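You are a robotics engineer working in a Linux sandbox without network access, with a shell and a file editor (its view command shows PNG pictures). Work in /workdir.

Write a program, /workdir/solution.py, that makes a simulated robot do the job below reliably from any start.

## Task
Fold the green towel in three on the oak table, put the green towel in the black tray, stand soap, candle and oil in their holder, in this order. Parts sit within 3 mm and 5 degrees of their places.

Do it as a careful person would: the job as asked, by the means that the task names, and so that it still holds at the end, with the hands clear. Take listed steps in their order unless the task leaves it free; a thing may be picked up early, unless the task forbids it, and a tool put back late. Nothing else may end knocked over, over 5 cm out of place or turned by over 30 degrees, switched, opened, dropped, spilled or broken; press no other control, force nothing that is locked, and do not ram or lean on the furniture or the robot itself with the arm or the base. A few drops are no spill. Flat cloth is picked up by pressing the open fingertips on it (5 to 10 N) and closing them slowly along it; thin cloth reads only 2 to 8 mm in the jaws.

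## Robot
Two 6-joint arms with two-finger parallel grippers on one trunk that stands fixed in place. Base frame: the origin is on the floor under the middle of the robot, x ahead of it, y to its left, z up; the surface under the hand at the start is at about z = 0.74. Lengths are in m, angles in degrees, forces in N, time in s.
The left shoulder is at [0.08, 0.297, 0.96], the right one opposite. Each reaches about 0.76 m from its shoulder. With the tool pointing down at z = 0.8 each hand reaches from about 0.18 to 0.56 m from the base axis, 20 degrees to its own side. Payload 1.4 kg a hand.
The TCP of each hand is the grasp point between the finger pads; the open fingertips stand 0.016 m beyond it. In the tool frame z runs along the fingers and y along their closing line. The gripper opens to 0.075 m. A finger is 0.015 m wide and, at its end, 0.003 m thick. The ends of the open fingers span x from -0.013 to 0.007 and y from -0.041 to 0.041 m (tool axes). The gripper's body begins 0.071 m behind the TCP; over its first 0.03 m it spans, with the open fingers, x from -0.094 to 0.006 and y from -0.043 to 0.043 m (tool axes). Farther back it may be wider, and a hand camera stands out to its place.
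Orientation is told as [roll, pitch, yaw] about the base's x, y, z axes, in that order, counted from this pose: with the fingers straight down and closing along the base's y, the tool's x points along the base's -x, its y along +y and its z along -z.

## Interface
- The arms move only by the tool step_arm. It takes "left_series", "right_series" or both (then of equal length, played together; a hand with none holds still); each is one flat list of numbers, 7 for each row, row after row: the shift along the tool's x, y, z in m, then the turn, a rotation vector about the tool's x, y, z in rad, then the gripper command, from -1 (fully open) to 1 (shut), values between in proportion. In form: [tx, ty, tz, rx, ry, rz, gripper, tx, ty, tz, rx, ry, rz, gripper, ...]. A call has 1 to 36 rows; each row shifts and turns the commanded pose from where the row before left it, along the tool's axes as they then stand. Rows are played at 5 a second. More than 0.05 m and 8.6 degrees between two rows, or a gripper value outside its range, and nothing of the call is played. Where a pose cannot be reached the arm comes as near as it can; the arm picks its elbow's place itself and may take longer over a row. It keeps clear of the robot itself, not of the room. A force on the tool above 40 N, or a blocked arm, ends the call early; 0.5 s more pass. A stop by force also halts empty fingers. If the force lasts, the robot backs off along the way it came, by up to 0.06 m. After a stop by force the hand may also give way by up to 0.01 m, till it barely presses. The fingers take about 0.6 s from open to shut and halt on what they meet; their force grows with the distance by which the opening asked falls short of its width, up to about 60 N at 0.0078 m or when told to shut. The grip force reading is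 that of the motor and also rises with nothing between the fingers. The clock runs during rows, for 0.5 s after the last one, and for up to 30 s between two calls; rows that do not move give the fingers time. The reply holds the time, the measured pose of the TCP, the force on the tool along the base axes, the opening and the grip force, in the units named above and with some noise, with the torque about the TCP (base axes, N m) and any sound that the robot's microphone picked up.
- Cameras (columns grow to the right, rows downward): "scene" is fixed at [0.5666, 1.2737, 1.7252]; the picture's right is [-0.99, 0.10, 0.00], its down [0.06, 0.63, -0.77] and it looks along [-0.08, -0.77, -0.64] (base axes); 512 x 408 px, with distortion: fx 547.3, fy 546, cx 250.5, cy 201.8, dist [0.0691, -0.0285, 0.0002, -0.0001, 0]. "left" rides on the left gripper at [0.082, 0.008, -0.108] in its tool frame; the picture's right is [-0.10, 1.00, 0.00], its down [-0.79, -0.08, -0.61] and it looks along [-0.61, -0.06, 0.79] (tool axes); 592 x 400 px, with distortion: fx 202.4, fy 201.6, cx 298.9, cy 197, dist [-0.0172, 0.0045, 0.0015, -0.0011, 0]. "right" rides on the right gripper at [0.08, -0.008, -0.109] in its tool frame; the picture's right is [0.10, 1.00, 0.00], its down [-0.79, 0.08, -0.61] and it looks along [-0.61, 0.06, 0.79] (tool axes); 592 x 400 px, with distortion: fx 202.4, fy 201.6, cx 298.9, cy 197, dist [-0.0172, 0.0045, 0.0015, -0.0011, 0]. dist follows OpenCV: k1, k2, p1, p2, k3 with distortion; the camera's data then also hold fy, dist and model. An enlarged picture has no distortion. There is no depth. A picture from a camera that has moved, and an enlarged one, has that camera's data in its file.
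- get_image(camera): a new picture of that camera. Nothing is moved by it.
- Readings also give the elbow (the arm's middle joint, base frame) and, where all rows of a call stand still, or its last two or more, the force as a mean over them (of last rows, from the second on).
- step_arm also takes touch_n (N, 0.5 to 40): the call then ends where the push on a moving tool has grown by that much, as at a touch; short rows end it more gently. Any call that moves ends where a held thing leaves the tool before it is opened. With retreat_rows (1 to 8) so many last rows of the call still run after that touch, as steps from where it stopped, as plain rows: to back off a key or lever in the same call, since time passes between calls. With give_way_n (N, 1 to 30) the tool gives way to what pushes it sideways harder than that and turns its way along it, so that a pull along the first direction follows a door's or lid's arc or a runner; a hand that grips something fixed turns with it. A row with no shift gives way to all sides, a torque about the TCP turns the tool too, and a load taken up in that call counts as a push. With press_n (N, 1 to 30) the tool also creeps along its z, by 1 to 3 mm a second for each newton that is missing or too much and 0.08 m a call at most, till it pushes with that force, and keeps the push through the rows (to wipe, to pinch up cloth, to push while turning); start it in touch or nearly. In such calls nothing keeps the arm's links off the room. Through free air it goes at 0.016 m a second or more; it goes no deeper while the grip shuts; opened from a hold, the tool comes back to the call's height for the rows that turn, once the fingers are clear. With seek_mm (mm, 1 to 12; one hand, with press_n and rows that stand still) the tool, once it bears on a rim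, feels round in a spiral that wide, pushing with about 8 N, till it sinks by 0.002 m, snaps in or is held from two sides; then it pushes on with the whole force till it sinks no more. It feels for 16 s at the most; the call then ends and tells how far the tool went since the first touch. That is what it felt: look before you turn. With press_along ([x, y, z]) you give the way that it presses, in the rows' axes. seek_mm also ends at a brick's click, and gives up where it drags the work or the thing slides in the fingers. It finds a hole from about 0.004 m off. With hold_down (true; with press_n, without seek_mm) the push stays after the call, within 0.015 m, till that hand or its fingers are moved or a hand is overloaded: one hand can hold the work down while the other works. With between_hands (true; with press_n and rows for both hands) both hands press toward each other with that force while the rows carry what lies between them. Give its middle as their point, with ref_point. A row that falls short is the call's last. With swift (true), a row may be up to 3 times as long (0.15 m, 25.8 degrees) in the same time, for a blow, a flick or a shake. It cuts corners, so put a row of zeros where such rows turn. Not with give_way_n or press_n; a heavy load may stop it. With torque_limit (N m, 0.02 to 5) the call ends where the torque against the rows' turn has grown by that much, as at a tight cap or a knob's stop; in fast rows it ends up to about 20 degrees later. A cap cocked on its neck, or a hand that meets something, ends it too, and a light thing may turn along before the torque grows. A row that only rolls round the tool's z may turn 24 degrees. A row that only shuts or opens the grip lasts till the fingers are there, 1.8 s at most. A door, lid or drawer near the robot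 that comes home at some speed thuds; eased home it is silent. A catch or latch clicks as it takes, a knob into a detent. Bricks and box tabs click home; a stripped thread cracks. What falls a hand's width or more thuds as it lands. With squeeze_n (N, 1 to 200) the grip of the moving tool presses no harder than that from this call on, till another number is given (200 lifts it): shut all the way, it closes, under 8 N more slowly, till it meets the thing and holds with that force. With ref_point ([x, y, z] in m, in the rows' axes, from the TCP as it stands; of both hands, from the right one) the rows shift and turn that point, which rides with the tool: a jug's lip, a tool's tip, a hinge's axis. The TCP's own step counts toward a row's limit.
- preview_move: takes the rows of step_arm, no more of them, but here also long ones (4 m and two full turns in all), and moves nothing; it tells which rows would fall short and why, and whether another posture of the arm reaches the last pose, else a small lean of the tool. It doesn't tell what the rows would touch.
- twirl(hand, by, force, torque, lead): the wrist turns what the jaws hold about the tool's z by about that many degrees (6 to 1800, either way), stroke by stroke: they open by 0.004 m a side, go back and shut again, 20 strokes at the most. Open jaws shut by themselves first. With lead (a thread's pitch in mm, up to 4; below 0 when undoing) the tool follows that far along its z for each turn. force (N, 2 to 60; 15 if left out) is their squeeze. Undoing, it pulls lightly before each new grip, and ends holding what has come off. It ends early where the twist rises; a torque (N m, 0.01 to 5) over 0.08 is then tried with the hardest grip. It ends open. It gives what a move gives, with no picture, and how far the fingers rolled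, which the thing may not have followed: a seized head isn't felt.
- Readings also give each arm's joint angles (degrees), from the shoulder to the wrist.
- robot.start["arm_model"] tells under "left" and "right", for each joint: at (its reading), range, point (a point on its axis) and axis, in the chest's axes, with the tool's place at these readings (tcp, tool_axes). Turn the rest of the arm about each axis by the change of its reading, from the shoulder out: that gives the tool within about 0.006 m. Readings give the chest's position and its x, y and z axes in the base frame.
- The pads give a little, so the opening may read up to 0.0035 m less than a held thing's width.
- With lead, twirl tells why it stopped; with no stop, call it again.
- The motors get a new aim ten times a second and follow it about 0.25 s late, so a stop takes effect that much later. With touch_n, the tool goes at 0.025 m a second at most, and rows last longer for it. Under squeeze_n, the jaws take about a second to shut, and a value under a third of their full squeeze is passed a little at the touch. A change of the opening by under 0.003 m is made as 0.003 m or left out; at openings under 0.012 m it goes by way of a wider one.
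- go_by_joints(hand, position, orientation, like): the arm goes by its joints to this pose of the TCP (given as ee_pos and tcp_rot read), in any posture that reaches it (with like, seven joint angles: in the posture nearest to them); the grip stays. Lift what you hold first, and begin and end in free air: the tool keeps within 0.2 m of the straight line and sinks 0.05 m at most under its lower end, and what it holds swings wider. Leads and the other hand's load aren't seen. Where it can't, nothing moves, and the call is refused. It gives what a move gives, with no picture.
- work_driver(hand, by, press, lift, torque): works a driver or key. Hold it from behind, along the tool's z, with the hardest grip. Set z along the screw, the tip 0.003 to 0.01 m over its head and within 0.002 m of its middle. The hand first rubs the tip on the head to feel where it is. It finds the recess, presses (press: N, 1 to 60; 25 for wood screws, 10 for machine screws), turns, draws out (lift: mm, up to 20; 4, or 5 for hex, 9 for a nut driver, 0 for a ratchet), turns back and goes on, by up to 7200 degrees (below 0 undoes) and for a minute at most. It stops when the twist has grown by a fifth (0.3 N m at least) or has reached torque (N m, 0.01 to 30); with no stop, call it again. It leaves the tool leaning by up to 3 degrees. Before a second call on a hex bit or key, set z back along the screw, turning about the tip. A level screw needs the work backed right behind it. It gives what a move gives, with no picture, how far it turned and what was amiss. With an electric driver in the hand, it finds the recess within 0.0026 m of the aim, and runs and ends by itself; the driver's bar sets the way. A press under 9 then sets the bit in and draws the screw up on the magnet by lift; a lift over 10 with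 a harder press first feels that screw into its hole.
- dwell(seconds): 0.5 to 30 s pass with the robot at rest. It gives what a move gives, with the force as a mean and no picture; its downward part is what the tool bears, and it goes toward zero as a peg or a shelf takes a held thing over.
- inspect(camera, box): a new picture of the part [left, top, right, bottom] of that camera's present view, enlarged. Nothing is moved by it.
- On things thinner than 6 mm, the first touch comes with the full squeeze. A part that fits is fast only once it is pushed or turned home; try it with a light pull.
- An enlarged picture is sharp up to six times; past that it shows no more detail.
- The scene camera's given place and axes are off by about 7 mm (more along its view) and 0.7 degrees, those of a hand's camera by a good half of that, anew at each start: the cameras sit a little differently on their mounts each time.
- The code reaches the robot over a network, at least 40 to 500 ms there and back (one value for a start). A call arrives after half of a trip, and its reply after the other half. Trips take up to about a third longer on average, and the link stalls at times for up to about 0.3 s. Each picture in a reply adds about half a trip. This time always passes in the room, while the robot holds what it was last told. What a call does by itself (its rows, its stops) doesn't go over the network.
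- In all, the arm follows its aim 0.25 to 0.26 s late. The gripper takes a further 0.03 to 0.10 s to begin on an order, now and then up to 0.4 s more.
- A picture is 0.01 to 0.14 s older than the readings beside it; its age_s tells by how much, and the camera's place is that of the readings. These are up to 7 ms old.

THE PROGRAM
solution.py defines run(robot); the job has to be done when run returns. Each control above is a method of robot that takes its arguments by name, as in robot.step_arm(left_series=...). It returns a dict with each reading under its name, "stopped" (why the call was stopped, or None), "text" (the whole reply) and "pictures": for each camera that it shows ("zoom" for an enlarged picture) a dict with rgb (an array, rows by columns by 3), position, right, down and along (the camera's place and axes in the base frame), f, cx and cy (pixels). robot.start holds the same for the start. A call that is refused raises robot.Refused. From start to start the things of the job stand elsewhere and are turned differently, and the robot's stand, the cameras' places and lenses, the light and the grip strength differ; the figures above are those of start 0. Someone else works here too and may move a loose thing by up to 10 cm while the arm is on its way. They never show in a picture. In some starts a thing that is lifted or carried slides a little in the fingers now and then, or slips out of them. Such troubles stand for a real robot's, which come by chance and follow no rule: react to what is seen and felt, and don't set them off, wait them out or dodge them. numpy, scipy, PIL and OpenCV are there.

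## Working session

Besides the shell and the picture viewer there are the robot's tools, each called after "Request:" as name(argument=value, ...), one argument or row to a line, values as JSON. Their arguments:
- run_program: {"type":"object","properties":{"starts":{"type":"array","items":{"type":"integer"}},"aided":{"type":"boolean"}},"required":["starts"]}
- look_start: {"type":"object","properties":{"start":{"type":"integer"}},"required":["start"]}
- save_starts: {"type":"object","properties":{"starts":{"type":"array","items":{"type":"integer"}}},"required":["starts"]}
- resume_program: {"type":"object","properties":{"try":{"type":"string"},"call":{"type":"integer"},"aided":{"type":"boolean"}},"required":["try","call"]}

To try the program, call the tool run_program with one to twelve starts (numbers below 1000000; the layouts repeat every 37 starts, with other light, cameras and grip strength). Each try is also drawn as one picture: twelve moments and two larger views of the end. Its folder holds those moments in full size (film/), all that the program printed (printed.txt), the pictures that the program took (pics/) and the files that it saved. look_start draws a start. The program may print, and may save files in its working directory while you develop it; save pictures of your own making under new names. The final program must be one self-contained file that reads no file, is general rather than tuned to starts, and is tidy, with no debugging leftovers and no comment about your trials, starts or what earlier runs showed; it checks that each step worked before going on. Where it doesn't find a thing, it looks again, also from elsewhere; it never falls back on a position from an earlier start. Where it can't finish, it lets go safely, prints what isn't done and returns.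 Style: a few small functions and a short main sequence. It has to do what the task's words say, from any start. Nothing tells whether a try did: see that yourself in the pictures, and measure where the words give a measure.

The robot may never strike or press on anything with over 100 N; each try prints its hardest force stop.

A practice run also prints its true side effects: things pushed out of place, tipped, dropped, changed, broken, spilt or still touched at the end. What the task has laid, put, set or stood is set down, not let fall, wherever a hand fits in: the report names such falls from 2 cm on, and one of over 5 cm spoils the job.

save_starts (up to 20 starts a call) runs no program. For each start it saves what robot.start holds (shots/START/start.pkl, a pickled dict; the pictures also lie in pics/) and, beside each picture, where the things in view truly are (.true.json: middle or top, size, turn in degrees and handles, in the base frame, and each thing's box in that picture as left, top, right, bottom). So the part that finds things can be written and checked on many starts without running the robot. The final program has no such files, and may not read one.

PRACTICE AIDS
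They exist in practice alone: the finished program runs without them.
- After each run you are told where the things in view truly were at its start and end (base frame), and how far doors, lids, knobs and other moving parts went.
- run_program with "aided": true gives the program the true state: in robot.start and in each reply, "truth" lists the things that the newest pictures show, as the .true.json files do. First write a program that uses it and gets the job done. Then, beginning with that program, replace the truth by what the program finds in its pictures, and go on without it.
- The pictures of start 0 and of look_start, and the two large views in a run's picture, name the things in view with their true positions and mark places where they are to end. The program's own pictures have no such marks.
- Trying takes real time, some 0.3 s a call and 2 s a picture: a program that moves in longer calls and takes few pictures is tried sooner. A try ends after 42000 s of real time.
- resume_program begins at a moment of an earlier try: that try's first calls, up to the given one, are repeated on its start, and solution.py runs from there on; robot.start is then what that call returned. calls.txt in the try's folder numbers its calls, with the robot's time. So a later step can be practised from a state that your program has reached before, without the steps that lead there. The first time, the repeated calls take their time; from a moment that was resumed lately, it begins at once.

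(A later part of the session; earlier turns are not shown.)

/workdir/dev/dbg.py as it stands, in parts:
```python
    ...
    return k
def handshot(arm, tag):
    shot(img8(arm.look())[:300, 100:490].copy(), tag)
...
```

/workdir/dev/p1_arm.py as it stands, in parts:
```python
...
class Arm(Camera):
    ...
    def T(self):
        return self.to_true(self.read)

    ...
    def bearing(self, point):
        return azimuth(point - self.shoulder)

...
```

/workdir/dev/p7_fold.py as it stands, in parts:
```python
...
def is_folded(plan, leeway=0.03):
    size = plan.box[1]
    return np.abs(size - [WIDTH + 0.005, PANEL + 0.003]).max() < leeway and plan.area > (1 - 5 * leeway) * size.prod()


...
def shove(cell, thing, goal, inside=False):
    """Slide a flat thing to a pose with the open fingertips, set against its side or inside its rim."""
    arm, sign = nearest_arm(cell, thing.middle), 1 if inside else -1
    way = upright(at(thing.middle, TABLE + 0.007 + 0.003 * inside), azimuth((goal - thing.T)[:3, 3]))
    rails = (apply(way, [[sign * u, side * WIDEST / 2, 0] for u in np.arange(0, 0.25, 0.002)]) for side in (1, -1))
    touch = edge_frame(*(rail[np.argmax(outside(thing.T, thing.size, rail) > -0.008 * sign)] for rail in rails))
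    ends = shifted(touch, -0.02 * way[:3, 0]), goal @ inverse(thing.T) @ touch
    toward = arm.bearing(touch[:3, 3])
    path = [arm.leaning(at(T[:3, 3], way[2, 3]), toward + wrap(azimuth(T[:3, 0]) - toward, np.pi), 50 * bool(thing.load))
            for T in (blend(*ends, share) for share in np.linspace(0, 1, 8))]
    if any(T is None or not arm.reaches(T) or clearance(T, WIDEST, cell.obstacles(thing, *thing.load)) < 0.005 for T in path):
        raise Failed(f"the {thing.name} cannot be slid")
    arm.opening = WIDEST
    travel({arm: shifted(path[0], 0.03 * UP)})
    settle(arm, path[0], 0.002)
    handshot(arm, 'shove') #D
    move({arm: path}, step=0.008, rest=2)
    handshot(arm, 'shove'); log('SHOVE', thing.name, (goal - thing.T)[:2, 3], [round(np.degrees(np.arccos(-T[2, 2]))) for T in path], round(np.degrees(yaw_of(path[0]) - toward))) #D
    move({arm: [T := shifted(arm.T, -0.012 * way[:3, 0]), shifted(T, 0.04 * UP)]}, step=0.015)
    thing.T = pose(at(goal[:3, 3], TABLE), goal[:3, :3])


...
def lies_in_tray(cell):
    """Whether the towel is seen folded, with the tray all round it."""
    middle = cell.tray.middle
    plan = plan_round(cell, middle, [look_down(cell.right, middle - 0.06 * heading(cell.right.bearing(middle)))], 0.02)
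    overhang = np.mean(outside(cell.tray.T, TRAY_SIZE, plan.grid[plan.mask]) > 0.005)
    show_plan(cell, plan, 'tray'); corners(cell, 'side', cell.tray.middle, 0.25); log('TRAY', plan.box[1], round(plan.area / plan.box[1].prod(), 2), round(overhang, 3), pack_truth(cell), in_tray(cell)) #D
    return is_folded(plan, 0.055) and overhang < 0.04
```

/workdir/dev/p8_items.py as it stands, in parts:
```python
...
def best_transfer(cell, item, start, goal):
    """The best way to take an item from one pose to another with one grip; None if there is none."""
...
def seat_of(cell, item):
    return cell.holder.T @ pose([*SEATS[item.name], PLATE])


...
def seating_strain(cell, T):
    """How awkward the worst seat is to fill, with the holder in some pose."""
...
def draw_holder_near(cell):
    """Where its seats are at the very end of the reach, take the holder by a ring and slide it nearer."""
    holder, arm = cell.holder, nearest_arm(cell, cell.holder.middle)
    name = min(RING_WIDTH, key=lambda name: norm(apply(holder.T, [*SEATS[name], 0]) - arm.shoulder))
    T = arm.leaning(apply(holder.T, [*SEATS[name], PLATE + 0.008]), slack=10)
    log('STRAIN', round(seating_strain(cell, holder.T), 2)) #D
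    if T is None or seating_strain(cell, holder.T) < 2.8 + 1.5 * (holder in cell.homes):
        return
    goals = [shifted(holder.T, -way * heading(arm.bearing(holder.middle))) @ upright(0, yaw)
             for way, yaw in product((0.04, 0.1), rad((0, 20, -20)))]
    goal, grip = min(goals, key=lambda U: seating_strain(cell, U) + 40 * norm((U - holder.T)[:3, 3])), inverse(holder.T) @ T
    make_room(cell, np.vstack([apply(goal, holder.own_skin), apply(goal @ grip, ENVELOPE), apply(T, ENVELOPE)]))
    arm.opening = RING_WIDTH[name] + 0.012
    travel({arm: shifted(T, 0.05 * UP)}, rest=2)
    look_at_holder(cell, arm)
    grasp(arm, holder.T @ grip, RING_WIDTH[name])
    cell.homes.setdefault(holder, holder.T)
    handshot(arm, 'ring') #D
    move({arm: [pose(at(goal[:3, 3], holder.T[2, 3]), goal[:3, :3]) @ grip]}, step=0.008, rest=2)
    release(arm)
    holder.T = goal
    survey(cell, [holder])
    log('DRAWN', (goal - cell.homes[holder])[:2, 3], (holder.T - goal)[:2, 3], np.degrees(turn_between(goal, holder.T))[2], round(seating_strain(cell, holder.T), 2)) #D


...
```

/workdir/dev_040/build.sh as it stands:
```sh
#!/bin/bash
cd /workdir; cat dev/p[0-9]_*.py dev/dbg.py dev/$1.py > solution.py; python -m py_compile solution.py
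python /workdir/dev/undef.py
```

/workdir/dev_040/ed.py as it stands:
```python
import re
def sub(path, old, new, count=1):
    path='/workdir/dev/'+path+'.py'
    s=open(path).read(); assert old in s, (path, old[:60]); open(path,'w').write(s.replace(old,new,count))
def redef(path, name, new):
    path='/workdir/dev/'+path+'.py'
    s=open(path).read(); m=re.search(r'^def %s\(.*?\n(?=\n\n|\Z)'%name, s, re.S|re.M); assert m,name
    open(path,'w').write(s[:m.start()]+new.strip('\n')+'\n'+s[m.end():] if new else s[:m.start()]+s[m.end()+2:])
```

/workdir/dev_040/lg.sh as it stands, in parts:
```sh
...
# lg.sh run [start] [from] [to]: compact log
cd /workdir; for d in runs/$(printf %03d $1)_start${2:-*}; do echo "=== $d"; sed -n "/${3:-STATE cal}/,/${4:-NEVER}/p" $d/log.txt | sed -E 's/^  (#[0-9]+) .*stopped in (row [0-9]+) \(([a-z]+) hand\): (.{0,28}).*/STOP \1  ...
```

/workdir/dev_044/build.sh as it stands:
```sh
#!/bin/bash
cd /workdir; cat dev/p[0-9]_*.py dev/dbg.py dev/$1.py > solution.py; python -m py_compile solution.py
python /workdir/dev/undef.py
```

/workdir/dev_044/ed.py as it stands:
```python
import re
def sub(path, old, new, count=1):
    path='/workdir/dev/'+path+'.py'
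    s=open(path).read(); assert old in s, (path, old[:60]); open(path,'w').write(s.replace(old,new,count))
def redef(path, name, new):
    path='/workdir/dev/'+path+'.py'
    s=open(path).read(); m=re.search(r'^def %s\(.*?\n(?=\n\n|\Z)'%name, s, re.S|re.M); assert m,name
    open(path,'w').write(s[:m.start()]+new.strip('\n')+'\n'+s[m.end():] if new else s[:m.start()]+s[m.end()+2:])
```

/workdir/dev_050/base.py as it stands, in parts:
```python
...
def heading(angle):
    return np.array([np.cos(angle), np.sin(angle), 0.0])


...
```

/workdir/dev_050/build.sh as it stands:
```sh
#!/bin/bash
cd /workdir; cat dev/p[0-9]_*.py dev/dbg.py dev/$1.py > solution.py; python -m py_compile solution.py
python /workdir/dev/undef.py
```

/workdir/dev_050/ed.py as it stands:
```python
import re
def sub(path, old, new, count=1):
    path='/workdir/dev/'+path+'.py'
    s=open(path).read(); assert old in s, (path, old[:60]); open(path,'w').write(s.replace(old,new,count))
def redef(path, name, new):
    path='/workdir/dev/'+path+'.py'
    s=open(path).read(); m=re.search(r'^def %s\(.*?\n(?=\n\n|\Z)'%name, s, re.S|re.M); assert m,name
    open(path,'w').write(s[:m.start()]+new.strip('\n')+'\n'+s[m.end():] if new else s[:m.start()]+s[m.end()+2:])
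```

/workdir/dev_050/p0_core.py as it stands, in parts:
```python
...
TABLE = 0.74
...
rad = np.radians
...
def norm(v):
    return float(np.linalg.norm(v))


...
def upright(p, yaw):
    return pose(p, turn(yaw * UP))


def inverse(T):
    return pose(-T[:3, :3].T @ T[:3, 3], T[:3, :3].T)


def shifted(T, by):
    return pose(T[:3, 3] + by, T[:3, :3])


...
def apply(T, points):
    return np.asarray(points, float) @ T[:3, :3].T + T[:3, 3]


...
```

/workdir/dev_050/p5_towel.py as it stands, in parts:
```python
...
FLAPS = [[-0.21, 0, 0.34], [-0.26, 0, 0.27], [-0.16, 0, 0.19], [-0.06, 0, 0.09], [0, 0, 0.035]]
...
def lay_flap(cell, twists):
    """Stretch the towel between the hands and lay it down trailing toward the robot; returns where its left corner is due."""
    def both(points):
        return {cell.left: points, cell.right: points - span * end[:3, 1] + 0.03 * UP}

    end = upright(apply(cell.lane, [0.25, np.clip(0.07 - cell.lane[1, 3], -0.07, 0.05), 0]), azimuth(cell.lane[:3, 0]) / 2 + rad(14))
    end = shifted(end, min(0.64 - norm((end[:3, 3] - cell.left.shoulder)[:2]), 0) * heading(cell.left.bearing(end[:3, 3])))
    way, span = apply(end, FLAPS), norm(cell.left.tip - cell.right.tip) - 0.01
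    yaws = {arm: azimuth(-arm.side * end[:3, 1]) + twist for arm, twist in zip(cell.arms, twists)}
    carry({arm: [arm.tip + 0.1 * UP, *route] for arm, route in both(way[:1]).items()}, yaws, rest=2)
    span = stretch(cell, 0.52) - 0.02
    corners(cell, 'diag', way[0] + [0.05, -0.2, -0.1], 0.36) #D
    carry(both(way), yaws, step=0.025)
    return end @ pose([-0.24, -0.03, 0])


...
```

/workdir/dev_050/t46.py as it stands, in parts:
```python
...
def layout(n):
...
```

```bash
cd /workdir; for s in 304 8 45 82 119 156; do echo == $s; grep -E '^(FAILED|TABLE|LANE|TRAY |OVER|Trace|.*Error|STATE filled)|#.*(force on|blocked)' runs/052_start$s/log.txt | sed -E 's/stopped in row ([0-9]+).*\[\[/row \1 [[/; s/a move was stopped.*one/STOP/' | cut -c1-170 | awk '/^OVER/{printf "%s/%s/%s ",$4,$5,$6; next}{print}'; done; sed -n '/AWAY holder/,$p' runs/052_start156/log.txt | cut -c1-110 | head -14;  sed -n '/AWAY holder/,$p' runs/052_start45/log.txt | cut -c1-110 | head -14; python - <<'EOF'
import cv2,glob,numpy as np
ims=[]
for s in (304,45,82,119):
    fs=sorted(glob.glob(f'runs/052_start{s}/dbg_*shove.png'))[4:]
    ims+=[cv2.imread(f)[60:300,75:315] for f in fs[:2]]
ims+=[0*ims[0]]*(8-len(ims))
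cv2.imwrite('tmp/a.png',np.vstack([np.hstack(ims[:4]),np.hstack(ims[4:8])]))
EOF
```

```text
== 304
TABLE [ 0.541 -0.159] -45.7
LANE [ 0.38 -0.11] 5
52/0/0 52/0/0 52/0/0 52/0/0 22/0/0 12/0/0 TRAY [0.321 0.189] 0.88 0.0 ([[69, 0, 8], [-69, 0, 15], [120, 286, 27], [-35, 294, 27]], 0.37, 0.773) [ 6. -3.]
FAILED the oil has slid in the fingers ['do_item', 'stand_in_holder']
FAILED the oil has slid in the fingers ['do_item', 'stand_in_holder']
STATE filled call 326
  #346 t=644/1068 L18 [0.597 0.262 0.762] w74.7 F[-4  0  2]  row 5 [[4.5, 47.4, 0.0, 105.2, -23.3, 89.6, -7.3]]
FAILED STOP ['put_back', 'shove', 'move']
  #356 t=661/1080 L17 [0.613 0.263 0.764] w74.7 F[0 1 3]  row 7 [[4.7, 49.6, 0.0, 98.9, -17.8, 90.2, -9.5]]
FAILED STOP ['put_back', 'shove', 'move']
  #367 t=679/1095 L17 [0.616 0.261 0.761] w74.4 F[1 1 5]  row 8 [[4.1, 50.8, 0.0, 95.1, -12.7, 88.6, -6.7]]
FAILED STOP ['put_back', 'shove', 'move']
== 8
TABLE [ 0.539 -0.159] -45.9
LANE [ 0.38 -0.11] 5
FAILED a corner of the towel is out of reach ['do_towel', 'fold_towel', 'spread_out', 'take_short_edge', 'pinch_tip', 'aim']
FAILED a hand did not get where it was sent ['do_towel', 'fold_towel', 'spread_out', 'take_short_edge', 'lay_flap', 'carry', 'move']
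  #183 t=413/1037 L21 [ 0.559 -0.033  0.833] w3.8 F[-1  0  0] R21 [ 0.672 -0.492  0.883] w4.8 F[-1  2  2]  row 20 [[31.1, 59.6, 0.0, 53.6, 32.6, 88.0, 28.6], [-20.2, 49.7
FAILED STOP ['do_towel', 'fold_towel', 'spread_out', 'take_short_edge', 'lay_flap', 'carry', 'move']
FAILED the towel does not lie open ['do_towel', 'fold_towel', 'peg_third']
FAILED a corner of the towel is out of reach ['do_towel', 'fold_towel', 'spread_out', 'take_short_edge', 'pinch_tip', 'aim']
FAILED no second corner of the towel lies open ['do_towel', 'fold_towel', 'spread_out', 'take_short_edge', 'flap_tip']
STATE filled call 348
== 45
TABLE [ 0.536 -0.158] -45.8
LANE [ 0.37 -0.1 ] 0
FAILED the candle is not where it was ['clear_lane', 'set_aside', 'pick']
LANE [ 0.37 -0.1 ] 0
52/0/0 52/0/0 52/0/0 52/0/0 22/0/0 12/-5/0 TRAY [0.319 0.178] 0.92 0.0 ([[61, 0, 13], [-61, 0, 25], [99, 294, 26], [-57, 292, 28]], 0.37, 0.775) [ 7. -7.]
STATE filled call 310
== 82
TABLE [ 0.522 -0.17 ] -45.7
LANE [ 0.37 -0.1 ] 0
52/0/0 52/0/0 52/0/0 52/0/0 22/0/0 12/0/0 TRAY [0.326 0.196] 0.85 0.0 ([[146, 0, 12], [-146, 0, 22], [171, 103, 23], [-119, 155, 27]], 0.37, 0.773) [ 5. -3.]
STATE filled call 349
  #369 t=678/1162 L18 [0.585 0.265 0.764] w74.8 F[-2  1  7]  row 5 [[4.5, 45.4, 0.0, 106.7, -20.2, 88.9, -12.3]]
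FAILED STOP ['put_back', 'shove', 'move']
  #379 t=695/1176 L18 [0.585 0.267 0.764] w74.8 F[0 1 3]  row 5 [[4.3, 45.5, 0.0, 106.8, -20.5, 88.8, -12.7]]
FAILED STOP ['put_back', 'shove', 'move']
  #389 t=712/1189 L18 [0.58  0.266 0.763] w74.8 F[-4  2  6]  row 4 [[4.5, 44.9, 0.0, 108.9, -22.8, 89.4, -10.9]]
FAILED STOP ['put_back', 'shove', 'move']
== 119
TABLE [ 0.539 -0.158] -45.6
LANE [ 0.37 -0.11] 5
52/0/0 52/0/0 52/0/0 52/0/0 22/0/0 12/0/0 TRAY [0.355 0.171] 0.77 0.022 ([[23, 0, 3], [-23, 0, 11], [-83, 31, 40], [-207, 196, 42]], 0.33, 0.79) [-6. 32.]
FAILED STOP ['do_item', 'draw_holder_near', 'move']
FAILED the holder is not where it was ['do_item', 'draw_holder_near', 'look_at_holder']
STATE filled call 387
  #410 t=654/1161 L22 [0.556 0.278 0.765] w74.6 F[-2  0  2]  row 4 [[3.8, 41.4, 0.0, 118.2, -30.7, 90.5, -11.9]]
FAILED STOP ['put_back', 'shove', 'move']
  #423 t=672/1178 L22 [0.554 0.278 0.765] w74.6 F[-4  1  6]  row 3 [[3.8, 41.2, 0.0, 119.0, -31.7, 90.5, -12.0]]
FAILED STOP ['put_back', 'shove', 'move']
  #436 t=691/1196 L22 [0.554 0.278 0.765] w74.6 F[-1  0  2]  row 4 [[3.8, 41.2, 0.0, 118.8, -31.1, 90.6, -11.9]]
FAILED STOP ['put_back', 'shove', 'move']
== 156
TABLE [ 0.54  -0.158] -45.7
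LANE [ 0.37 -0.1 ] 0
52/0/0 52/0/0 52/0/0 52/0/0 27/-5/0 12/0/0 TRAY [0.322 0.187] 0.87 0.0 ([[147, 0, 9], [-147, 0, 18], [163, 109, 22], [-128, 153, 25]], 0.37, 0.775) [ 4. -3.]
FAILED STOP ['do_item', 'draw_holder_near', 'make_room', 'set_aside', 'set_on_table', 'bring', 'move']
STATE filled call 344
  #364 t=729/1226 L18 [0.603 0.262 0.762] w74.6 F[1 0 1]  row 5 [[4.4, 48.3, 0.0, 103.7, -23.1, 89.8, -6.1]]
FAILED STOP ['put_back', 'shove', 'move']
  #374 t=748/1241 L18 [0.613 0.264 0.764] w74.6 F[2 1 1]  row 7 [[4.5, 49.5, 0.0, 100.3, -20.3, 90.6, -7.9]]
FAILED STOP ['put_back', 'shove', 'move']
  #384 t=768/1256 L17 [0.618 0.263 0.761] w74.6 F[0 1 3]  row 7 [[3.9, 51.0, 0.0, 95.4, -14.1, 88.7, -6.1]]
FAILED STOP ['put_back', 'shove', 'move']
AWAY holder [-0.095  0.009] -14.696211307137645 [0.1 0.7 0.  0.3]
  #361 t=726/1224 L21 [0.581 0.264 0.792] w74.6 F[0 0 2]    
  #362 t=727/1224 L3 [0.581 0.265 0.761] w74.6 F[-2  0  3]    
  #364 t=729/1226 L18 [0.603 0.262 0.762] w74.6 F[1 0 1]  stopped in row 5 (left hand): the force on the tool 
Trouble: a move was stopped: stopped in row 5 (left hand): the force on the tool passed its limit at 40 N (the
FAILED a move was stopped: stopped in row 5 (left hand): the force on the tool passed its limit at 40 N (the r
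  #365 t=731/1227 L4 [0.603 0.262 0.762] w74.6 F[ 0 -1  2] R4 [ 0.021 -0.56   1.033] w75.0 F[0 0 1] {'squeeze_
STATE fail call 365
  #366 t=736/1230 L22 [0.015 0.546 1.029] w74.6 F[1 3 2]   ['stops so far: 1, the hardest at 40 N'] 
TRAYFIT 0.87 [-0. -0.]
AWAY tray [ 0.016 -0.01 ] 0.5717998459975493 [ 2.4 -0.7  0.  -0. ]
find holder scene 0.89 1.0
AWAY holder [-0.095  0.009] -14.711471026519522 [0.1 0.7 0.  0.3]
  #371 t=744/1238 L21 [0.581 0.267 0.794] w74.6 F[0 0 2]   ['stops so far: 1, the hardest at 40 N'] 
AWAY holder [-0.096  0.009] -13.281241306634316 [-0.  -0.1  0.  -0.5]
  #327 t=687/1182 L21 [0.581 0.263 0.793] w74.5 F[-1 -1  2]    
  #328 t=689/1183 L3 [0.58  0.266 0.762] w74.5 F[-1  0  2]    
  #330 t=694/1188 L18 [0.693 0.268 0.766] w74.5 F[-10   0   9]    
SHOVE holder [ 0.096 -0.009] [50, 50, 50, 50, 50, 50, 50, 50] -2
  #332 t=696/1190 L4 [0.685 0.269 0.8  ] w74.5 F[ 4 -1 -4]    
  #333 t=702/1193 L23 [0.013 0.547 1.031] w74.5 F[0 2 1]    
find holder scene 0.9 1.0
AWAY holder [-0.021  0.011] -5.432146224033217 [ 0.5 -0.2  0.  -0.4]
RESULT [('soap', ([ 0.9, -0.7]), (0.016), (0.0)), ('candle', ([0.9, 0.5]), (0.0155), (-2.0)), ('oil', ([-0., -
```

View /workdir/tmp/a.png

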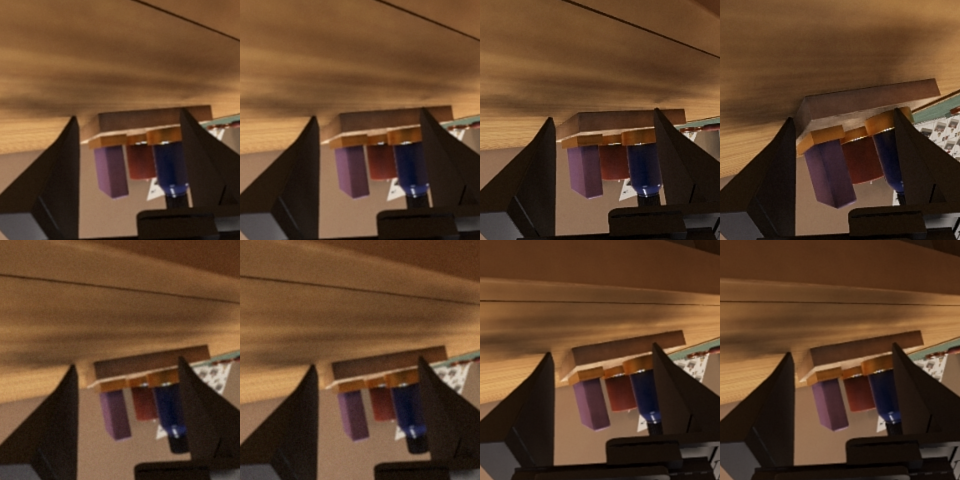

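```bash
cd /workdir; cat dev/rows.py; ls runs/052_start8 | grep dbg | tr '\n' ' '; python dev/rows.py 052 8 flaps 300 4; cp tmp/a.png tmp/b.png; python dev/rows.py 052 119 pack,over,tray,side 300 4; python - <<'EOF'
import cv2,numpy as np
a,b=cv2.imread('/workdir/tmp/a.png'),cv2.imread('/workdir/tmp/b.png')
cv2.imwrite('/workdir/tmp/a.png',np.vstack([b,a]))
EOF
grep -B7 -m1 'FAILED a corner' runs/052_start8/log.txt | cut -c1-140; grep -h '^TRAY ' runs/04*/log.txt runs/05*/log.txt | tr -d '[]' | awk '{print $4,$2,$3,$5}' | sort | head -14
```

```text
import sys,glob,os,fnmatch
from PIL import Image, ImageDraw
# usage: rows.py run starts 'tags' w cols [skip] -> one row per start
run=sys.argv[1].zfill(3);pats=sys.argv[3].split(',');w=int(sys.argv[4]);cols=int(sys.argv[5]);skip=int(sys.argv[6]) if sys.argv[6:] else 0
ds=sorted(glob.glob('/workdir/runs/%s_*'%run)) if sys.argv[2]=='all' else [d for s in sys.argv[2].split(',') for d in glob.glob('/workdir/runs/%s_start%s'%(run,s))]
h=int(w*0.85);W=Image.new('RGB',(w*cols,h*len(ds)))
for r,d in enumerate(ds):
  fs=[f for f in sorted(glob.glob(d+'/dbg_*.png'),key=lambda f:int(os.path.basename(f).split('_')[1])) if any(fnmatch.fnmatch(os.path.basename(f)[4:-4].split('_',1)[1],p) for p in pats)][skip:skip+cols]
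  for k,f in enumerate(fs):
    im=Image.open(f).convert('RGB');s=min(w/im.width,h/im.height);im=im.resize((int(im.width*s),int(im.height*s)),Image.LANCZOS);ImageDraw.Draw(im).text((3,3),d.split('start')[1]+' '+os.path.basename(f)[4:-4],fill=(255,255,0));W.paste(im,(w*k,h*r))
W.save('/workdir/tmp/a.png');print(W.size)
dbg_01_pick.png dbg_02_heap.png dbg_03_close.png dbg_04_trail.png dbg_05_close.png dbg_06_diag.png dbg_07_flaps.png dbg_08_fail.png dbg_09_heap.png dbg_10_close.png dbg_11_trail.png dbg_12_close.png dbg_13_diag.png dbg_14_fail.png dbg_15_heap.png dbg_16_close.png dbg_17_trail.png dbg_18_close.png dbg_19_close.png dbg_20_diag.png dbg_21_fail.png dbg_22_heap.png dbg_23_close.png dbg_24_trail.png dbg_25_close.png dbg_26_diag.png dbg_27_flaps.png dbg_28_close.png dbg_29_hang.png dbg_30_open.png dbg_31_fail.png dbg_32_heap.png dbg_33_close.png dbg_34_trail.png dbg_35_fail.png dbg_36_heap.png dbg_37_close.png dbg_38_trail.png dbg_39_close.png dbg_40_diag.png dbg_41_flaps.png dbg_42_flaps.png dbg_43_fail.png (1200, 255)
(1200, 255)
FLAP 0.026
  #65 t=155/377 R7 [ 0.741 -0.426  0.844] w54.7 F[ 0 -1  1]    
  #66 t=156/380 R3 [ 0.731 -0.415  0.924] w54.7 F[-5  0 -1]    
  #67 t=160/388 R13 [ 0.382 -0.116  0.96 ] w54.7 F[2 2 0]    
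TROUBLE a corner of the towel is out of reach
  #73 t=165/402 L4 [ 0.603 -0.008  0.791] w74.9 F[ 2 -1  0] R4 [ 0.381 -0.115  0.961] w74.9 F[0 0 0]    
Trouble: a corner of the towel is out of reach
FAILED a corner of the towel is out of reach ['do_towel', 'fold_towel', 'spread_out', 'take_short_edge', 'pinch_tip', 'aim']
0.76 0.341 0.17 0.0
0.77 0.355 0.171 0.022
0.79 0.322 0.189 0.0
0.82 0.324 0.182 0.0
0.82 0.337 0.168 0.0
0.82 0.34 0.168 0.0
0.85 0.324 0.171 0.0
0.85 0.326 0.196 0.0
0.85 0.33 0.173 0.0
0.86 0.315 0.191 0.0
0.86 0.318 0.196 0.0
0.86 0.325 0.162 0.0
0.86 0.337 0.181 0.001
0.86 0.342 0.183 0.0
```

View /workdir/tmp/a.png

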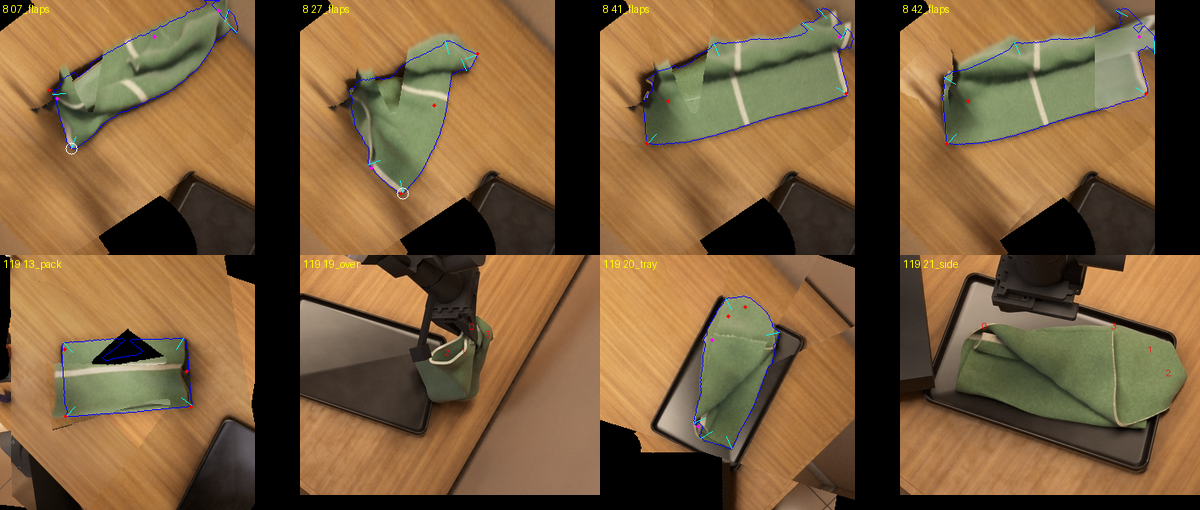

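```bash
cd /workdir; for f in runs/04[0-9]*/log.txt runs/05*/log.txt; do awk -v f=$f '/^END [0-9]/{w=$2" "$3} /^GAP/{g=$2} /^TRAY /{gsub(/[][]/,""); print w, g, $4, f}' $f; done | sort -n | sed 's/runs.//; s/.log.txt//' | awk 'NR<=14 || $4<0.85 {print} END{print NR, $0}'; sed -n '/^PACK/,/^TRAY /p' runs/052_start119/log.txt | grep -v OVER | cut -c1-120 | tail -22; python dev/rows.py 052 119,156,82 scoop,end,over 330 3
```

```text
7.0 left -0.004 0.91 049_start300
8.3 right 0.002 0.77 052_start119
9.0 left -0.002 0.9 040_start27
10.2 right -0.0 0.82 049_start209
10.4 left -0.006 0.85 050_start200
10.6 left -0.002 0.86 040_start2
10.7 left -0.002 0.9 050_start306
10.8 left -0.0 0.86 050_start204
10.8 left -0.004 0.88 050_start7
10.8 left -0.006 0.9 050_start201
10.8 left 0.002 0.76 049_start204
10.8 right -0.0 0.85 052_start82
10.8 right -0.002 0.92 052_start45
10.9 left -0.0 0.89 050_start305
10.9 left -0.002 0.82 040_start35
11.6 right -0.002 0.79 050_start209
11.8 left -0.002 0.82 049_start7
40 13.2 right -0.0 0.92 049_start17
  #185 t=317/708 R3 [ 0.348 -0.424  0.768] w74.9 F[-1  0  1]    
  #186 t=318/709 R2 [ 0.348 -0.425  0.766] w74.9 F[0 0 2]    
  #188 t=324/713 R25 [ 0.493 -0.497  0.769] w74.9 F[-4  1  3]    
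SHOVE tray [ 0.145 -0.076] [0, 0, 0, 0, 0, 0, 0, 4] -3
  #190 t=326/715 R4 [ 0.493 -0.496  0.805] w74.9 F[ 0  1 -1]    
  #191 t=330/717 R15 [ 0.019 -0.559  1.034] w74.9 F[ 0 -3  2]    
find tray scene 0.96 0.95
DRAWN [ 4.7 -6.   0.  -0. ] [ 0.335 -0.422  0.751]
  #194 t=335/721 R19 [ 0.517 -0.214  0.857] w70.1 F[-7 -1  1]    
GAP 0.002
  #196 t=337/724 R7 [ 0.515 -0.215  0.775] w70.1 F[ 1 -1  1]    
  #197 t=341/739 R16 [ 0.511 -0.203  0.765] w9.0 F[ 0  1 11] {'press_n': 9, 'press_along': [-0.0017034946436132097, -0.1
  #198 t=342/746 R5 [ 0.513 -0.209  0.776] w8.3 F[2 2 1]    
END 8.3 right
  #200 t=346/764 R17 [ 0.496 -0.105  1.068] w8.0 F[ 1  0 -3]    
  #201 t=351/783 R19 [ 0.5   -0.493  1.059] w7.7 F[ 4 -1  0]    
TRAYFIT 0.93 [-0.001  0.001]
  #206 t=356/809 R21 [ 0.263 -0.386  0.79 ] w7.7 F[0 0 2]    
  #207 t=359/816 R7 [ 0.257 -0.384  0.789] w45.1 F[0 0 0]    
  #208 t=360/819 R3 [ 0.255 -0.384  0.894] w45.1 F[2 1 0]    
  #209 t=363/822 R13 [ 0.279 -0.393  1.021] w45.1 F[-1  1 -2]    
TRAY [0.355 0.171] 0.77 0.022 ([[23, 0, 3], [-23, 0, 11], [-83, 31, 40], [-207, 196, 42]], 0.33, 0.79) [-6. 32.]
(990, 840)
```

View /workdir/tmp/a.png

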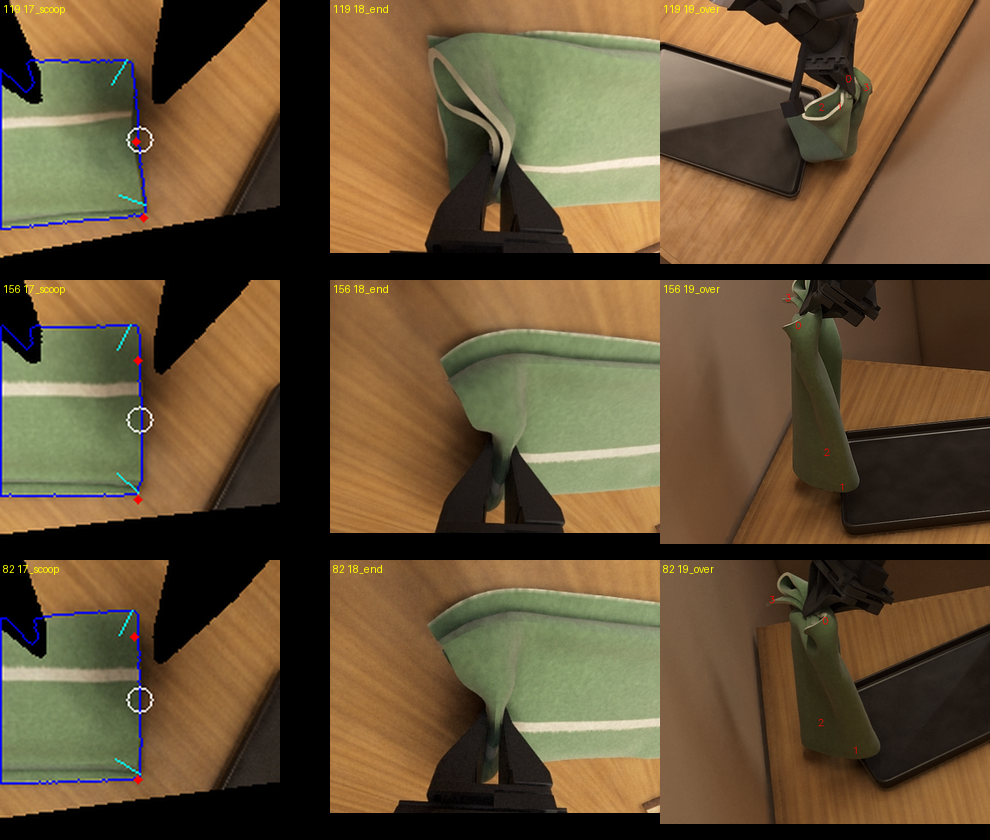

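```bash
cd /workdir; python - <<'EOF'
import cv2,glob,numpy as np
rows=[[],[]]
for r in ['049_start204','050_start209','049_start209','049_start7','050_start200','052_start82']:
    for k,t in enumerate(('tray','side')):
        f=sorted(glob.glob(f'runs/{r}/dbg_*_{t}.png'),key=lambda f:int(f.split('_')[-2]))[-1]
        im=cv2.imread(f); s=230/max(im.shape[:2]); im=cv2.resize(im,None,fx=s,fy=s,interpolation=cv2.INTER_AREA); o=np.zeros((230,230,3),np.uint8); o[:im.shape[0],:im.shape[1]]=im
        cv2.putText(o,r,(3,12),0,0.4,(0,255,255)); rows[k].append(o)
cv2.imwrite('tmp/a.png',np.vstack([np.hstack(r) for r in rows]))
EOF
```

```text
(no output)
```

View /workdir/tmp/a.png

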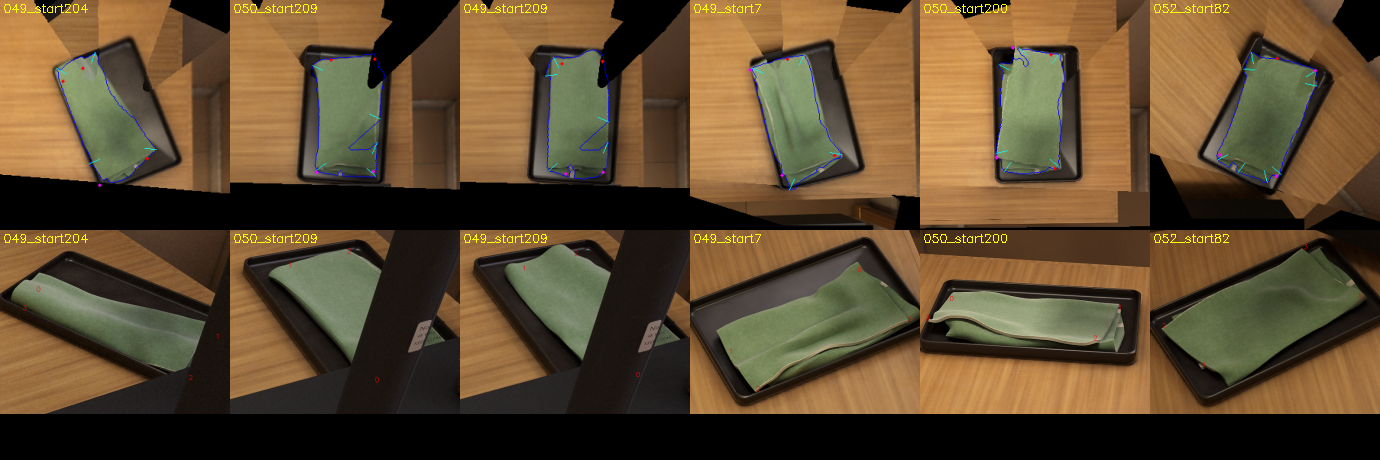

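```bash
cd /workdir/dev; python - <<'EOF'
from ed import *
sub('p7_fold','return is_folded(plan, 0.055) and overhang < 0.04','return is_folded(plan, 0.047) and overhang < 0.01')
sub('p7_fold','TABLE + 0.007 + 0.003 * inside','TABLE + 0.011')
sub('p7_fold','50 * bool(thing.load)','42 * bool(thing.load)')
sub('p5_towel','''    way, span = apply(end, FLAPS),''','''    end = shifted(end, -max(apply(inverse(cell.right.wall) @ end, [0, -0.42, 0])[0] + 0.1, 0) * cell.right.wall[:3, 0])
    way, span = apply(end, FLAPS),''')
sub('p8_items','''    goals = [shifted(holder.T, -way * heading(arm.bearing(holder.middle))) @ upright(0, yaw)
             for way, yaw in product((0.04, 0.1), rad((0, 20, -20)))]
    goal, grip = min(goals, key=lambda U: seating_strain(cell, U) + 40 * norm((U - holder.T)[:3, 3])), inverse(holder.T) @ T
''','''    home, grip = cell.homes.setdefault(holder, holder.T), inverse(holder.T) @ T
    goals = (shifted(home, -way * heading(arm.bearing(holder.middle))) @ upright(0, yaw) for way in (0.04, 0.1) for yaw in rad((0, 20, -20)))
    goal = min(goals, key=lambda U: seating_strain(cell, U) + 40 * norm((U - home)[:3, 3]))
''')
sub('p8_items','''    cell.homes.setdefault(holder, holder.T)
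    handshot''','''    handshot''')
EOF
cd ..; dev/build.sh x20
```

```text
(no output)
```

Request:
run_program(
  starts=[304,8,82,119,156],
  aided=true,
)

```text
start 304: the program ran to its end; ended at 619 s after 332 calls; force stops 0; side effects: none; picture: runs/053_start304/film.png
truly, at the start (base frame, m): green towel middle [0.514, -0.101, 0.768], its own corners [[0.476, 0.019, 0.748], [0.55, -0.053, 0.743], [0.563, -0.237, 0.743], [0.589, -0.06, 0.743]], 19% lying open; oak table top [0.534, -0.152, 0.74], turned 45.0 degrees; guest tray top [0.209, -0.346, 0.745], turned -117.0 degrees; stone holder middle [0.771, 0.251, 0.755], turned 135.0 degrees; guest soap middle [0.642, 0.251, 0.77], turned 148.0 degrees; votive candle middle [0.506, 0.114, 0.767], turned -49.0 degrees; bath oil middle [0.453, 0.194, 0.782], turned 94.0 degrees; black tray middle [0.209, -0.346, 0.751], turned -117.0 degrees
truly, at the end (base frame, m): green towel middle [0.219, -0.355, 0.755], its own corners [[0.13, -0.23, 0.761], [0.373, -0.373, 0.759], [0.334, -0.494, 0.752], [0.067, -0.368, 0.769]], 37% lying open; oak table top [0.534, -0.152, 0.74], turned 45.0 degrees; guest tray top [0.224, -0.353, 0.745], turned -118.0 degrees; stone holder middle [0.755, 0.26, 0.755], turned 139.0 degrees; guest soap middle [0.733, 0.233, 0.786], turned 139.0 degrees; votive candle middle [0.79, 0.257, 0.783], turned -34.0 degrees; bath oil middle [0.744, 0.297, 0.798], turned 87.0 degrees; black tray middle [0.224, -0.353, 0.751], turned -118.0 degrees

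start 8: the program ran to its end; ended at 753 s after 382 calls; force stops 3, the hardest at 45 N; side effects: none; picture: runs/053_start8/film.png
truly, at the start (base frame, m): green towel middle [0.514, -0.101, 0.768], its own corners [[0.476, 0.019, 0.748], [0.55, -0.053, 0.743], [0.563, -0.238, 0.743], [0.589, -0.06, 0.743]], 19% lying open; oak table top [0.534, -0.152, 0.74], turned 45.0 degrees; guest tray top [0.209, -0.346, 0.745], turned -117.0 degrees; stone holder middle [0.771, 0.251, 0.755], turned 135.0 degrees; guest soap middle [0.642, 0.251, 0.77], turned 148.0 degrees; votive candle middle [0.506, 0.114, 0.767], turned -49.0 degrees; bath oil middle [0.453, 0.194, 0.782], turned 94.0 degrees; black tray middle [0.209, -0.346, 0.751], turned -117.0 degrees
truly, at the end (base frame, m): green towel middle [0.221, -0.352, 0.754], its own corners [[0.126, -0.227, 0.756], [0.379, -0.38, 0.753], [0.332, -0.487, 0.76], [0.068, -0.36, 0.771]], 36% lying open; oak table top [0.534, -0.152, 0.74], turned 45.0 degrees; guest tray top [0.223, -0.353, 0.745], turned -118.0 degrees; stone holder middle [0.673, 0.262, 0.755], turned 156.0 degrees; guest soap middle [0.659, 0.229, 0.786], turned 156.0 degrees; votive candle middle [0.707, 0.27, 0.783], turned -2.0 degrees; bath oil middle [0.651, 0.294, 0.798], turned 103.0 degrees; black tray middle [0.223, -0.353, 0.751], turned -118.0 degrees

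start 82: the program ran to its end; ended at 648 s after 322 calls; force stops 1, the hardest at 43 N; side effects: none; picture: runs/053_start82/film.png
truly, at the start (base frame, m): green towel middle [0.514, -0.101, 0.768], its own corners [[0.476, 0.019, 0.748], [0.55, -0.053, 0.743], [0.563, -0.238, 0.743], [0.589, -0.06, 0.743]], 19% lying open; oak table top [0.534, -0.152, 0.74], turned 45.0 degrees; guest tray top [0.209, -0.346, 0.745], turned -117.0 degrees; stone holder middle [0.771, 0.251, 0.755], turned 135.0 degrees; guest soap middle [0.642, 0.251, 0.77], turned 148.0 degrees; votive candle middle [0.506, 0.114, 0.767], turned -49.0 degrees; bath oil middle [0.453, 0.194, 0.782], turned 94.0 degrees; black tray middle [0.209, -0.346, 0.751], turned -117.0 degrees
truly, at the end (base frame, m): green towel middle [0.214, -0.359, 0.754], its own corners [[0.116, -0.239, 0.759], [0.375, -0.375, 0.752], [0.326, -0.497, 0.771], [0.059, -0.376, 0.767]], 36% lying open; oak table top [0.534, -0.152, 0.74], turned 45.0 degrees; guest tray top [0.219, -0.357, 0.745], turned -117.0 degrees; stone holder middle [0.752, 0.26, 0.755], turned 140.0 degrees; guest soap middle [0.729, 0.234, 0.786], turned 140.0 degrees; votive candle middle [0.785, 0.258, 0.783], turned -106.0 degrees; bath oil middle [0.739, 0.297, 0.798], turned 110.0 degrees; black tray middle [0.219, -0.357, 0.751], turned -117.0 degrees

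start 119: the program ran to its end; ended at 578 s after 345 calls; force stops 1, the hardest at 46 N; side effects: none; picture: runs/053_start119/film.png
truly, at the start (base frame, m): green towel middle [0.514, -0.101, 0.768], its own corners [[0.476, 0.019, 0.748], [0.55, -0.053, 0.743], [0.563, -0.238, 0.743], [0.589, -0.06, 0.743]], 19% lying open; oak table top [0.534, -0.152, 0.74], turned 45.0 degrees; guest tray top [0.209, -0.346, 0.745], turned -117.0 degrees; stone holder middle [0.771, 0.251, 0.755], turned 135.0 degrees; guest soap middle [0.642, 0.251, 0.77], turned 148.0 degrees; votive candle middle [0.506, 0.114, 0.767], turned -49.0 degrees; bath oil middle [0.453, 0.194, 0.782], turned 94.0 degrees; black tray middle [0.209, -0.346, 0.751], turned -117.0 degrees
truly, at the end (base frame, m): green towel middle [0.221, -0.365, 0.755], its own corners [[0.132, -0.24, 0.762], [0.379, -0.395, 0.748], [0.339, -0.495, 0.77], [0.071, -0.381, 0.765]], 36% lying open; oak table top [0.534, -0.152, 0.74], turned 45.0 degrees; guest tray top [0.226, -0.355, 0.745], turned -118.0 degrees; stone holder middle [0.757, 0.248, 0.755], turned 136.0 degrees; guest soap middle [0.732, 0.223, 0.786], turned 135.0 degrees; votive candle middle [0.79, 0.244, 0.783], turned -3.0 degrees; bath oil middle [0.747, 0.286, 0.798], turned 73.0 degrees; black tray middle [0.226, -0.355, 0.751], turned -118.0 degrees

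start 156: the program ran to its end; ended at 1589 s after 547 calls; force stops 1, the hardest at 44 N; side effects: none; picture: runs/053_start156/film.png
truly, at the start (base frame, m): green towel middle [0.514, -0.101, 0.768], its own corners [[0.476, 0.019, 0.748], [0.55, -0.053, 0.743], [0.563, -0.238, 0.743], [0.589, -0.06, 0.743]], 19% lying open; oak table top [0.534, -0.152, 0.74], turned 45.0 degrees; guest tray top [0.209, -0.346, 0.745], turned -117.0 degrees; stone holder middle [0.771, 0.251, 0.755], turned 135.0 degrees; guest soap middle [0.642, 0.251, 0.77], turned 148.0 degrees; votive candle middle [0.506, 0.114, 0.767], turned -49.0 degrees; bath oil middle [0.453, 0.194, 0.782], turned 94.0 degrees; black tray middle [0.209, -0.346, 0.751], turned -117.0 degrees
truly, at the end (base frame, m): green towel middle [0.218, -0.36, 0.754], its own corners [[0.121, -0.242, 0.756], [0.377, -0.384, 0.755], [0.331, -0.493, 0.768], [0.063, -0.375, 0.766]], 37% lying open; oak table top [0.534, -0.152, 0.74], turned 45.0 degrees; guest tray top [0.225, -0.355, 0.745], turned -118.0 degrees; stone holder middle [0.758, 0.242, 0.755], turned 134.0 degrees; guest soap middle [0.733, 0.218, 0.786], turned 134.0 degrees; votive candle middle [0.437, 0.086, 0.767], turned -75.0 degrees; bath oil middle [0.453, 0.194, 0.782], turned 94.0 degrees; black tray middle [0.225, -0.355, 0.751], turned -118.0 degrees
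```

```bash
cd /workdir; for s in 8 82 119 156; do echo == $s; grep -E '^(FAILED|DRAWN|PLAN|Trace|.*Error|STATE filled)|#.*(force on|blocked)' runs/053_start$s/log.txt | sed -E 's/stopped in row ([0-9]+).*\[\[/row \1 [[/; s/a move was stopped.*one/STOP/' | cut -c1-170 | uniq; done; sed -n '/AWAY holder/,$p' runs/053_start8/log.txt | cut -c1-110 | head -5;  sed -n '/AWAY holder/,$p' runs/053_start82/log.txt | grep -v -E '^(Troub|FAILED|STATE|TRAY|find|AWAY tray)' | cut -c1-90 | head -14; grep ASIDE runs/053_start156/log.txt | head -6
```

```text
== 8
DRAWN [-1.7  1.6  0.   0. ] [ 0.336 -0.418  0.751]
FAILED STOP ['do_item', 'draw_holder_near', 'move']
DRAWN [-0.1    0.008] [0.001 0.004] 1.5743140413800045 2.23
PLAN soap left tilt 45 0.018 2.22
PLAN candle left tilt 55 0.046 4.93
PLAN oil left tilt 35 0.033 2.47
STATE filled call 338
  #358 t=706/1070 L19 [0.597 0.27  0.768] w74.6 F[0 0 8]  row 9 [[5.0, 49.8, 0.0, 89.0, 5.4, 89.4, -26.0]]
FAILED STOP ['put_back', 'shove', 'move']
  #369 t=726/1083 L19 [0.585 0.268 0.768] w74.6 F[1 1 6]  row 7 [[5.3, 47.6, 0.0, 93.7, 2.2, 89.7, -24.1]]
FAILED STOP ['put_back', 'shove', 'move']
  #379 t=746/1097 L19 [0.577 0.268 0.767] w74.6 F[0 0 8]  row 6 [[5.1, 45.8, 0.0, 97.9, -1.4, 89.3, -22.0]]
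FAILED STOP ['put_back', 'shove', 'move']
== 82
DRAWN [ 3.9  0.1  0.  -0. ] [ 0.339 -0.417  0.751]
DRAWN [-0.1    0.008] [0.006 0.001] -0.3172045223919549 2.38
PLAN soap left tilt 45 0.018 2.36
PLAN candle left tilt 55 0.046 4.98
PLAN oil left tilt 45 0.033 2.83
STATE filled call 285
  #305 t=618/1044 L17 [0.636 0.269 0.767] w74.8 F[ 2 -1  7]  row 14 [[4.7, 60.6, 0.0, 65.9, 21.2, 89.5, -23.9]]
FAILED STOP ['put_back', 'shove', 'move']
== 119
DRAWN [ 4.2 -5.9  0.  -0. ] [ 0.333 -0.421  0.751]
FAILED STOP ['do_item', 'draw_holder_near', 'move']
DRAWN [-0.1    0.008] [0.002 0.   ] -1.1199124830412577 2.35
PLAN soap left tilt 45 0.018 2.22
PLAN candle left tilt 55 0.046 5.24
PLAN oil left tilt 35 0.033 2.6
STATE filled call 309
  #329 t=551/914 L18 [0.636 0.268 0.767] w74.6 F[2 0 7]  row 14 [[4.8, 59.7, 0.0, 68.2, 18.7, 89.7, -23.0]]
FAILED STOP ['put_back', 'shove', 'move']
== 156
DRAWN [ 1.2 -1.2  0.  -0. ] [ 0.337 -0.418  0.751]
DRAWN [-0.1    0.008] [ 0.003 -0.   ] -9.706828552873542 2.88
PLAN soap left tilt 45 0.018 2.23
FAILED the candle cannot be brought to its seat ['do_item', 'stand_in_holder', 'prepare_transfer']
STATE filled call 510
  #531 t=1558/2109 L18 [0.63  0.262 0.759] w74.8 F[3 1 7]  row 15 [[3.7, 62.9, 0.0, 61.9, 25.6, 87.4, -7.6]]
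FAILED STOP ['put_back', 'shove', 'move']
AWAY holder [-0.098  0.012] -21.689981761318872 [ 0.2 -0.9  0.  -0. ]
  #355 t=701/1067 L21 [0.569 0.276 0.801] w74.6 F[-1 -1  2]    
  #356 t=702/1068 L3 [0.568 0.271 0.767] w74.6 F[-4  1  6]    
  #358 t=706/1070 L19 [0.597 0.27  0.768] w74.6 F[0 0 8]  stopped in row 9 (left hand): the force on the tool 
Trouble: a move was stopped: stopped in row 9 (left hand): the force on the tool passed its limit at 45 N (the
AWAY holder [-0.089  0.009] -17.90814683749985 [0.2 0.3 0.  0.2]
  #302 t=613/1040 L21 [0.585 0.266 0.801] w74.8 F[0 0 2]    
  #303 t=614/1041 L3 [0.586 0.267 0.768] w74.8 F[-4  0  1]    
  #305 t=618/1044 L17 [0.636 0.269 0.767] w74.8 F[ 2 -1  7]  stopped in row 14 (left hand)
  #306 t=619/1046 L4 [0.636 0.269 0.767] w74.8 F[3 0 7] R4 [ 0.021 -0.558  1.032] w75.1 F[
  #307 t=625/1048 L23 [0.013 0.546 1.022] w74.8 F[0 3 1]   ['stops so far: 1, the hardest 
AWAY holder [-0.068  0.005] -12.937813692157599 [-0.2  0.7  0.   0.2]
  #312 t=632/1054 L21 [0.613 0.26  0.805] w74.8 F[0 1 2]   ['stops so far: 1, the hardest 
  #313 t=633/1055 L3 [0.612 0.26  0.765] w74.8 F[-5  0  3]   ['stops so far: 1, the hardes
  #314 t=634/1055 L2 [0.613 0.259 0.767] w74.8 F[ 3 -1  0]   ['stops so far: 1, the hardes
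  #316 t=638/1058 L14 [0.697 0.269 0.77 ] w74.8 F[-9  1  3]   ['stops so far: 1, the harde
SHOVE holder [ 0.068 -0.005] [42, 42, 42, 42, 42, 42, 42, 42] -1
  #318 t=640/1060 L4 [0.69  0.269 0.81 ] w74.8 F[ 4  0 -2]   ['stops so far: 1, the hardes
  #319 t=646/1062 L23 [0.016 0.549 1.031] w74.8 F[ 1  2 -2]   ['stops so far: 1, the harde
ASIDE candle left [0.5   0.107] [0.55 0.2 ] tilt 15
ASIDE soap left [0.638 0.243] [0.43 0.08] tilt 35
ASIDE candle left [0.55  0.202] [0.43 0.08] tilt 15
ASIDE candle left [0.429 0.08 ] [0.43 0.08] tilt 0
ASIDE candle left [0.43 0.08] [0.43 0.08] tilt 0
ASIDE candle left [0.43  0.081] [0.43 0.08] tilt 0
```

```bash
cd /workdir; python - <<'EOF'
import sys,time
sys.argv=['x']
exec(open('/workdir/dev/t46.py').read())
c=layout(8); H=c.holder.T; c.heap=c.heap[:0]
soap,candle,oil=c.items; O=oil.T
for way in (0.1,0.12,0.14,0.16):
    out=[]
    for yaw in (-20,-10,0,10,20,30):
        c.holder.T=shifted(H,-way*heading(c.left.bearing(H[:3,3])))@upright(0,rad(yaw))
        soap.T=seat_of(c,soap); candle.T=upright([0.5,0.1,TABLE],0); oil.T=O
        t0=time.time(); t=best_transfer(c,candle,candle.T,seat_of(c,candle)); dt=time.time()-t0
        out.append('%d:%.1f/%s'%(yaw,seating_strain(c,c.holder.T),t and '%.1f@%d'%(t.cost,np.degrees(np.arccos(-t.place.T[2,2])))))
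    print(way,*out,round(dt,1))
EOF
```

```text
0.1 -20:2.4/4.0@50 -10:2.4/4.4@50 0:2.7/5.3@54 10:2.9/None 20:2.3/4.9@54 30:2.0/4.2@54 0.3
0.12 -20:1.8/3.1@45 -10:1.9/3.5@45 0:2.2/4.1@45 10:2.4/4.5@45 20:2.0/4.2@50 30:1.8/3.7@45 0.3
0.14 -20:1.6/3.1@45 -10:1.6/3.1@45 0:1.7/3.3@45 10:2.0/3.7@40 20:1.8/3.6@45 30:1.6/3.2@45 0.3
0.16 -20:1.5/2.6@35 -10:1.5/2.7@35 0:1.5/2.9@35 10:1.5/3.1@40 20:1.6/3.3@35 30:1.2/2.7@45 0.3
```

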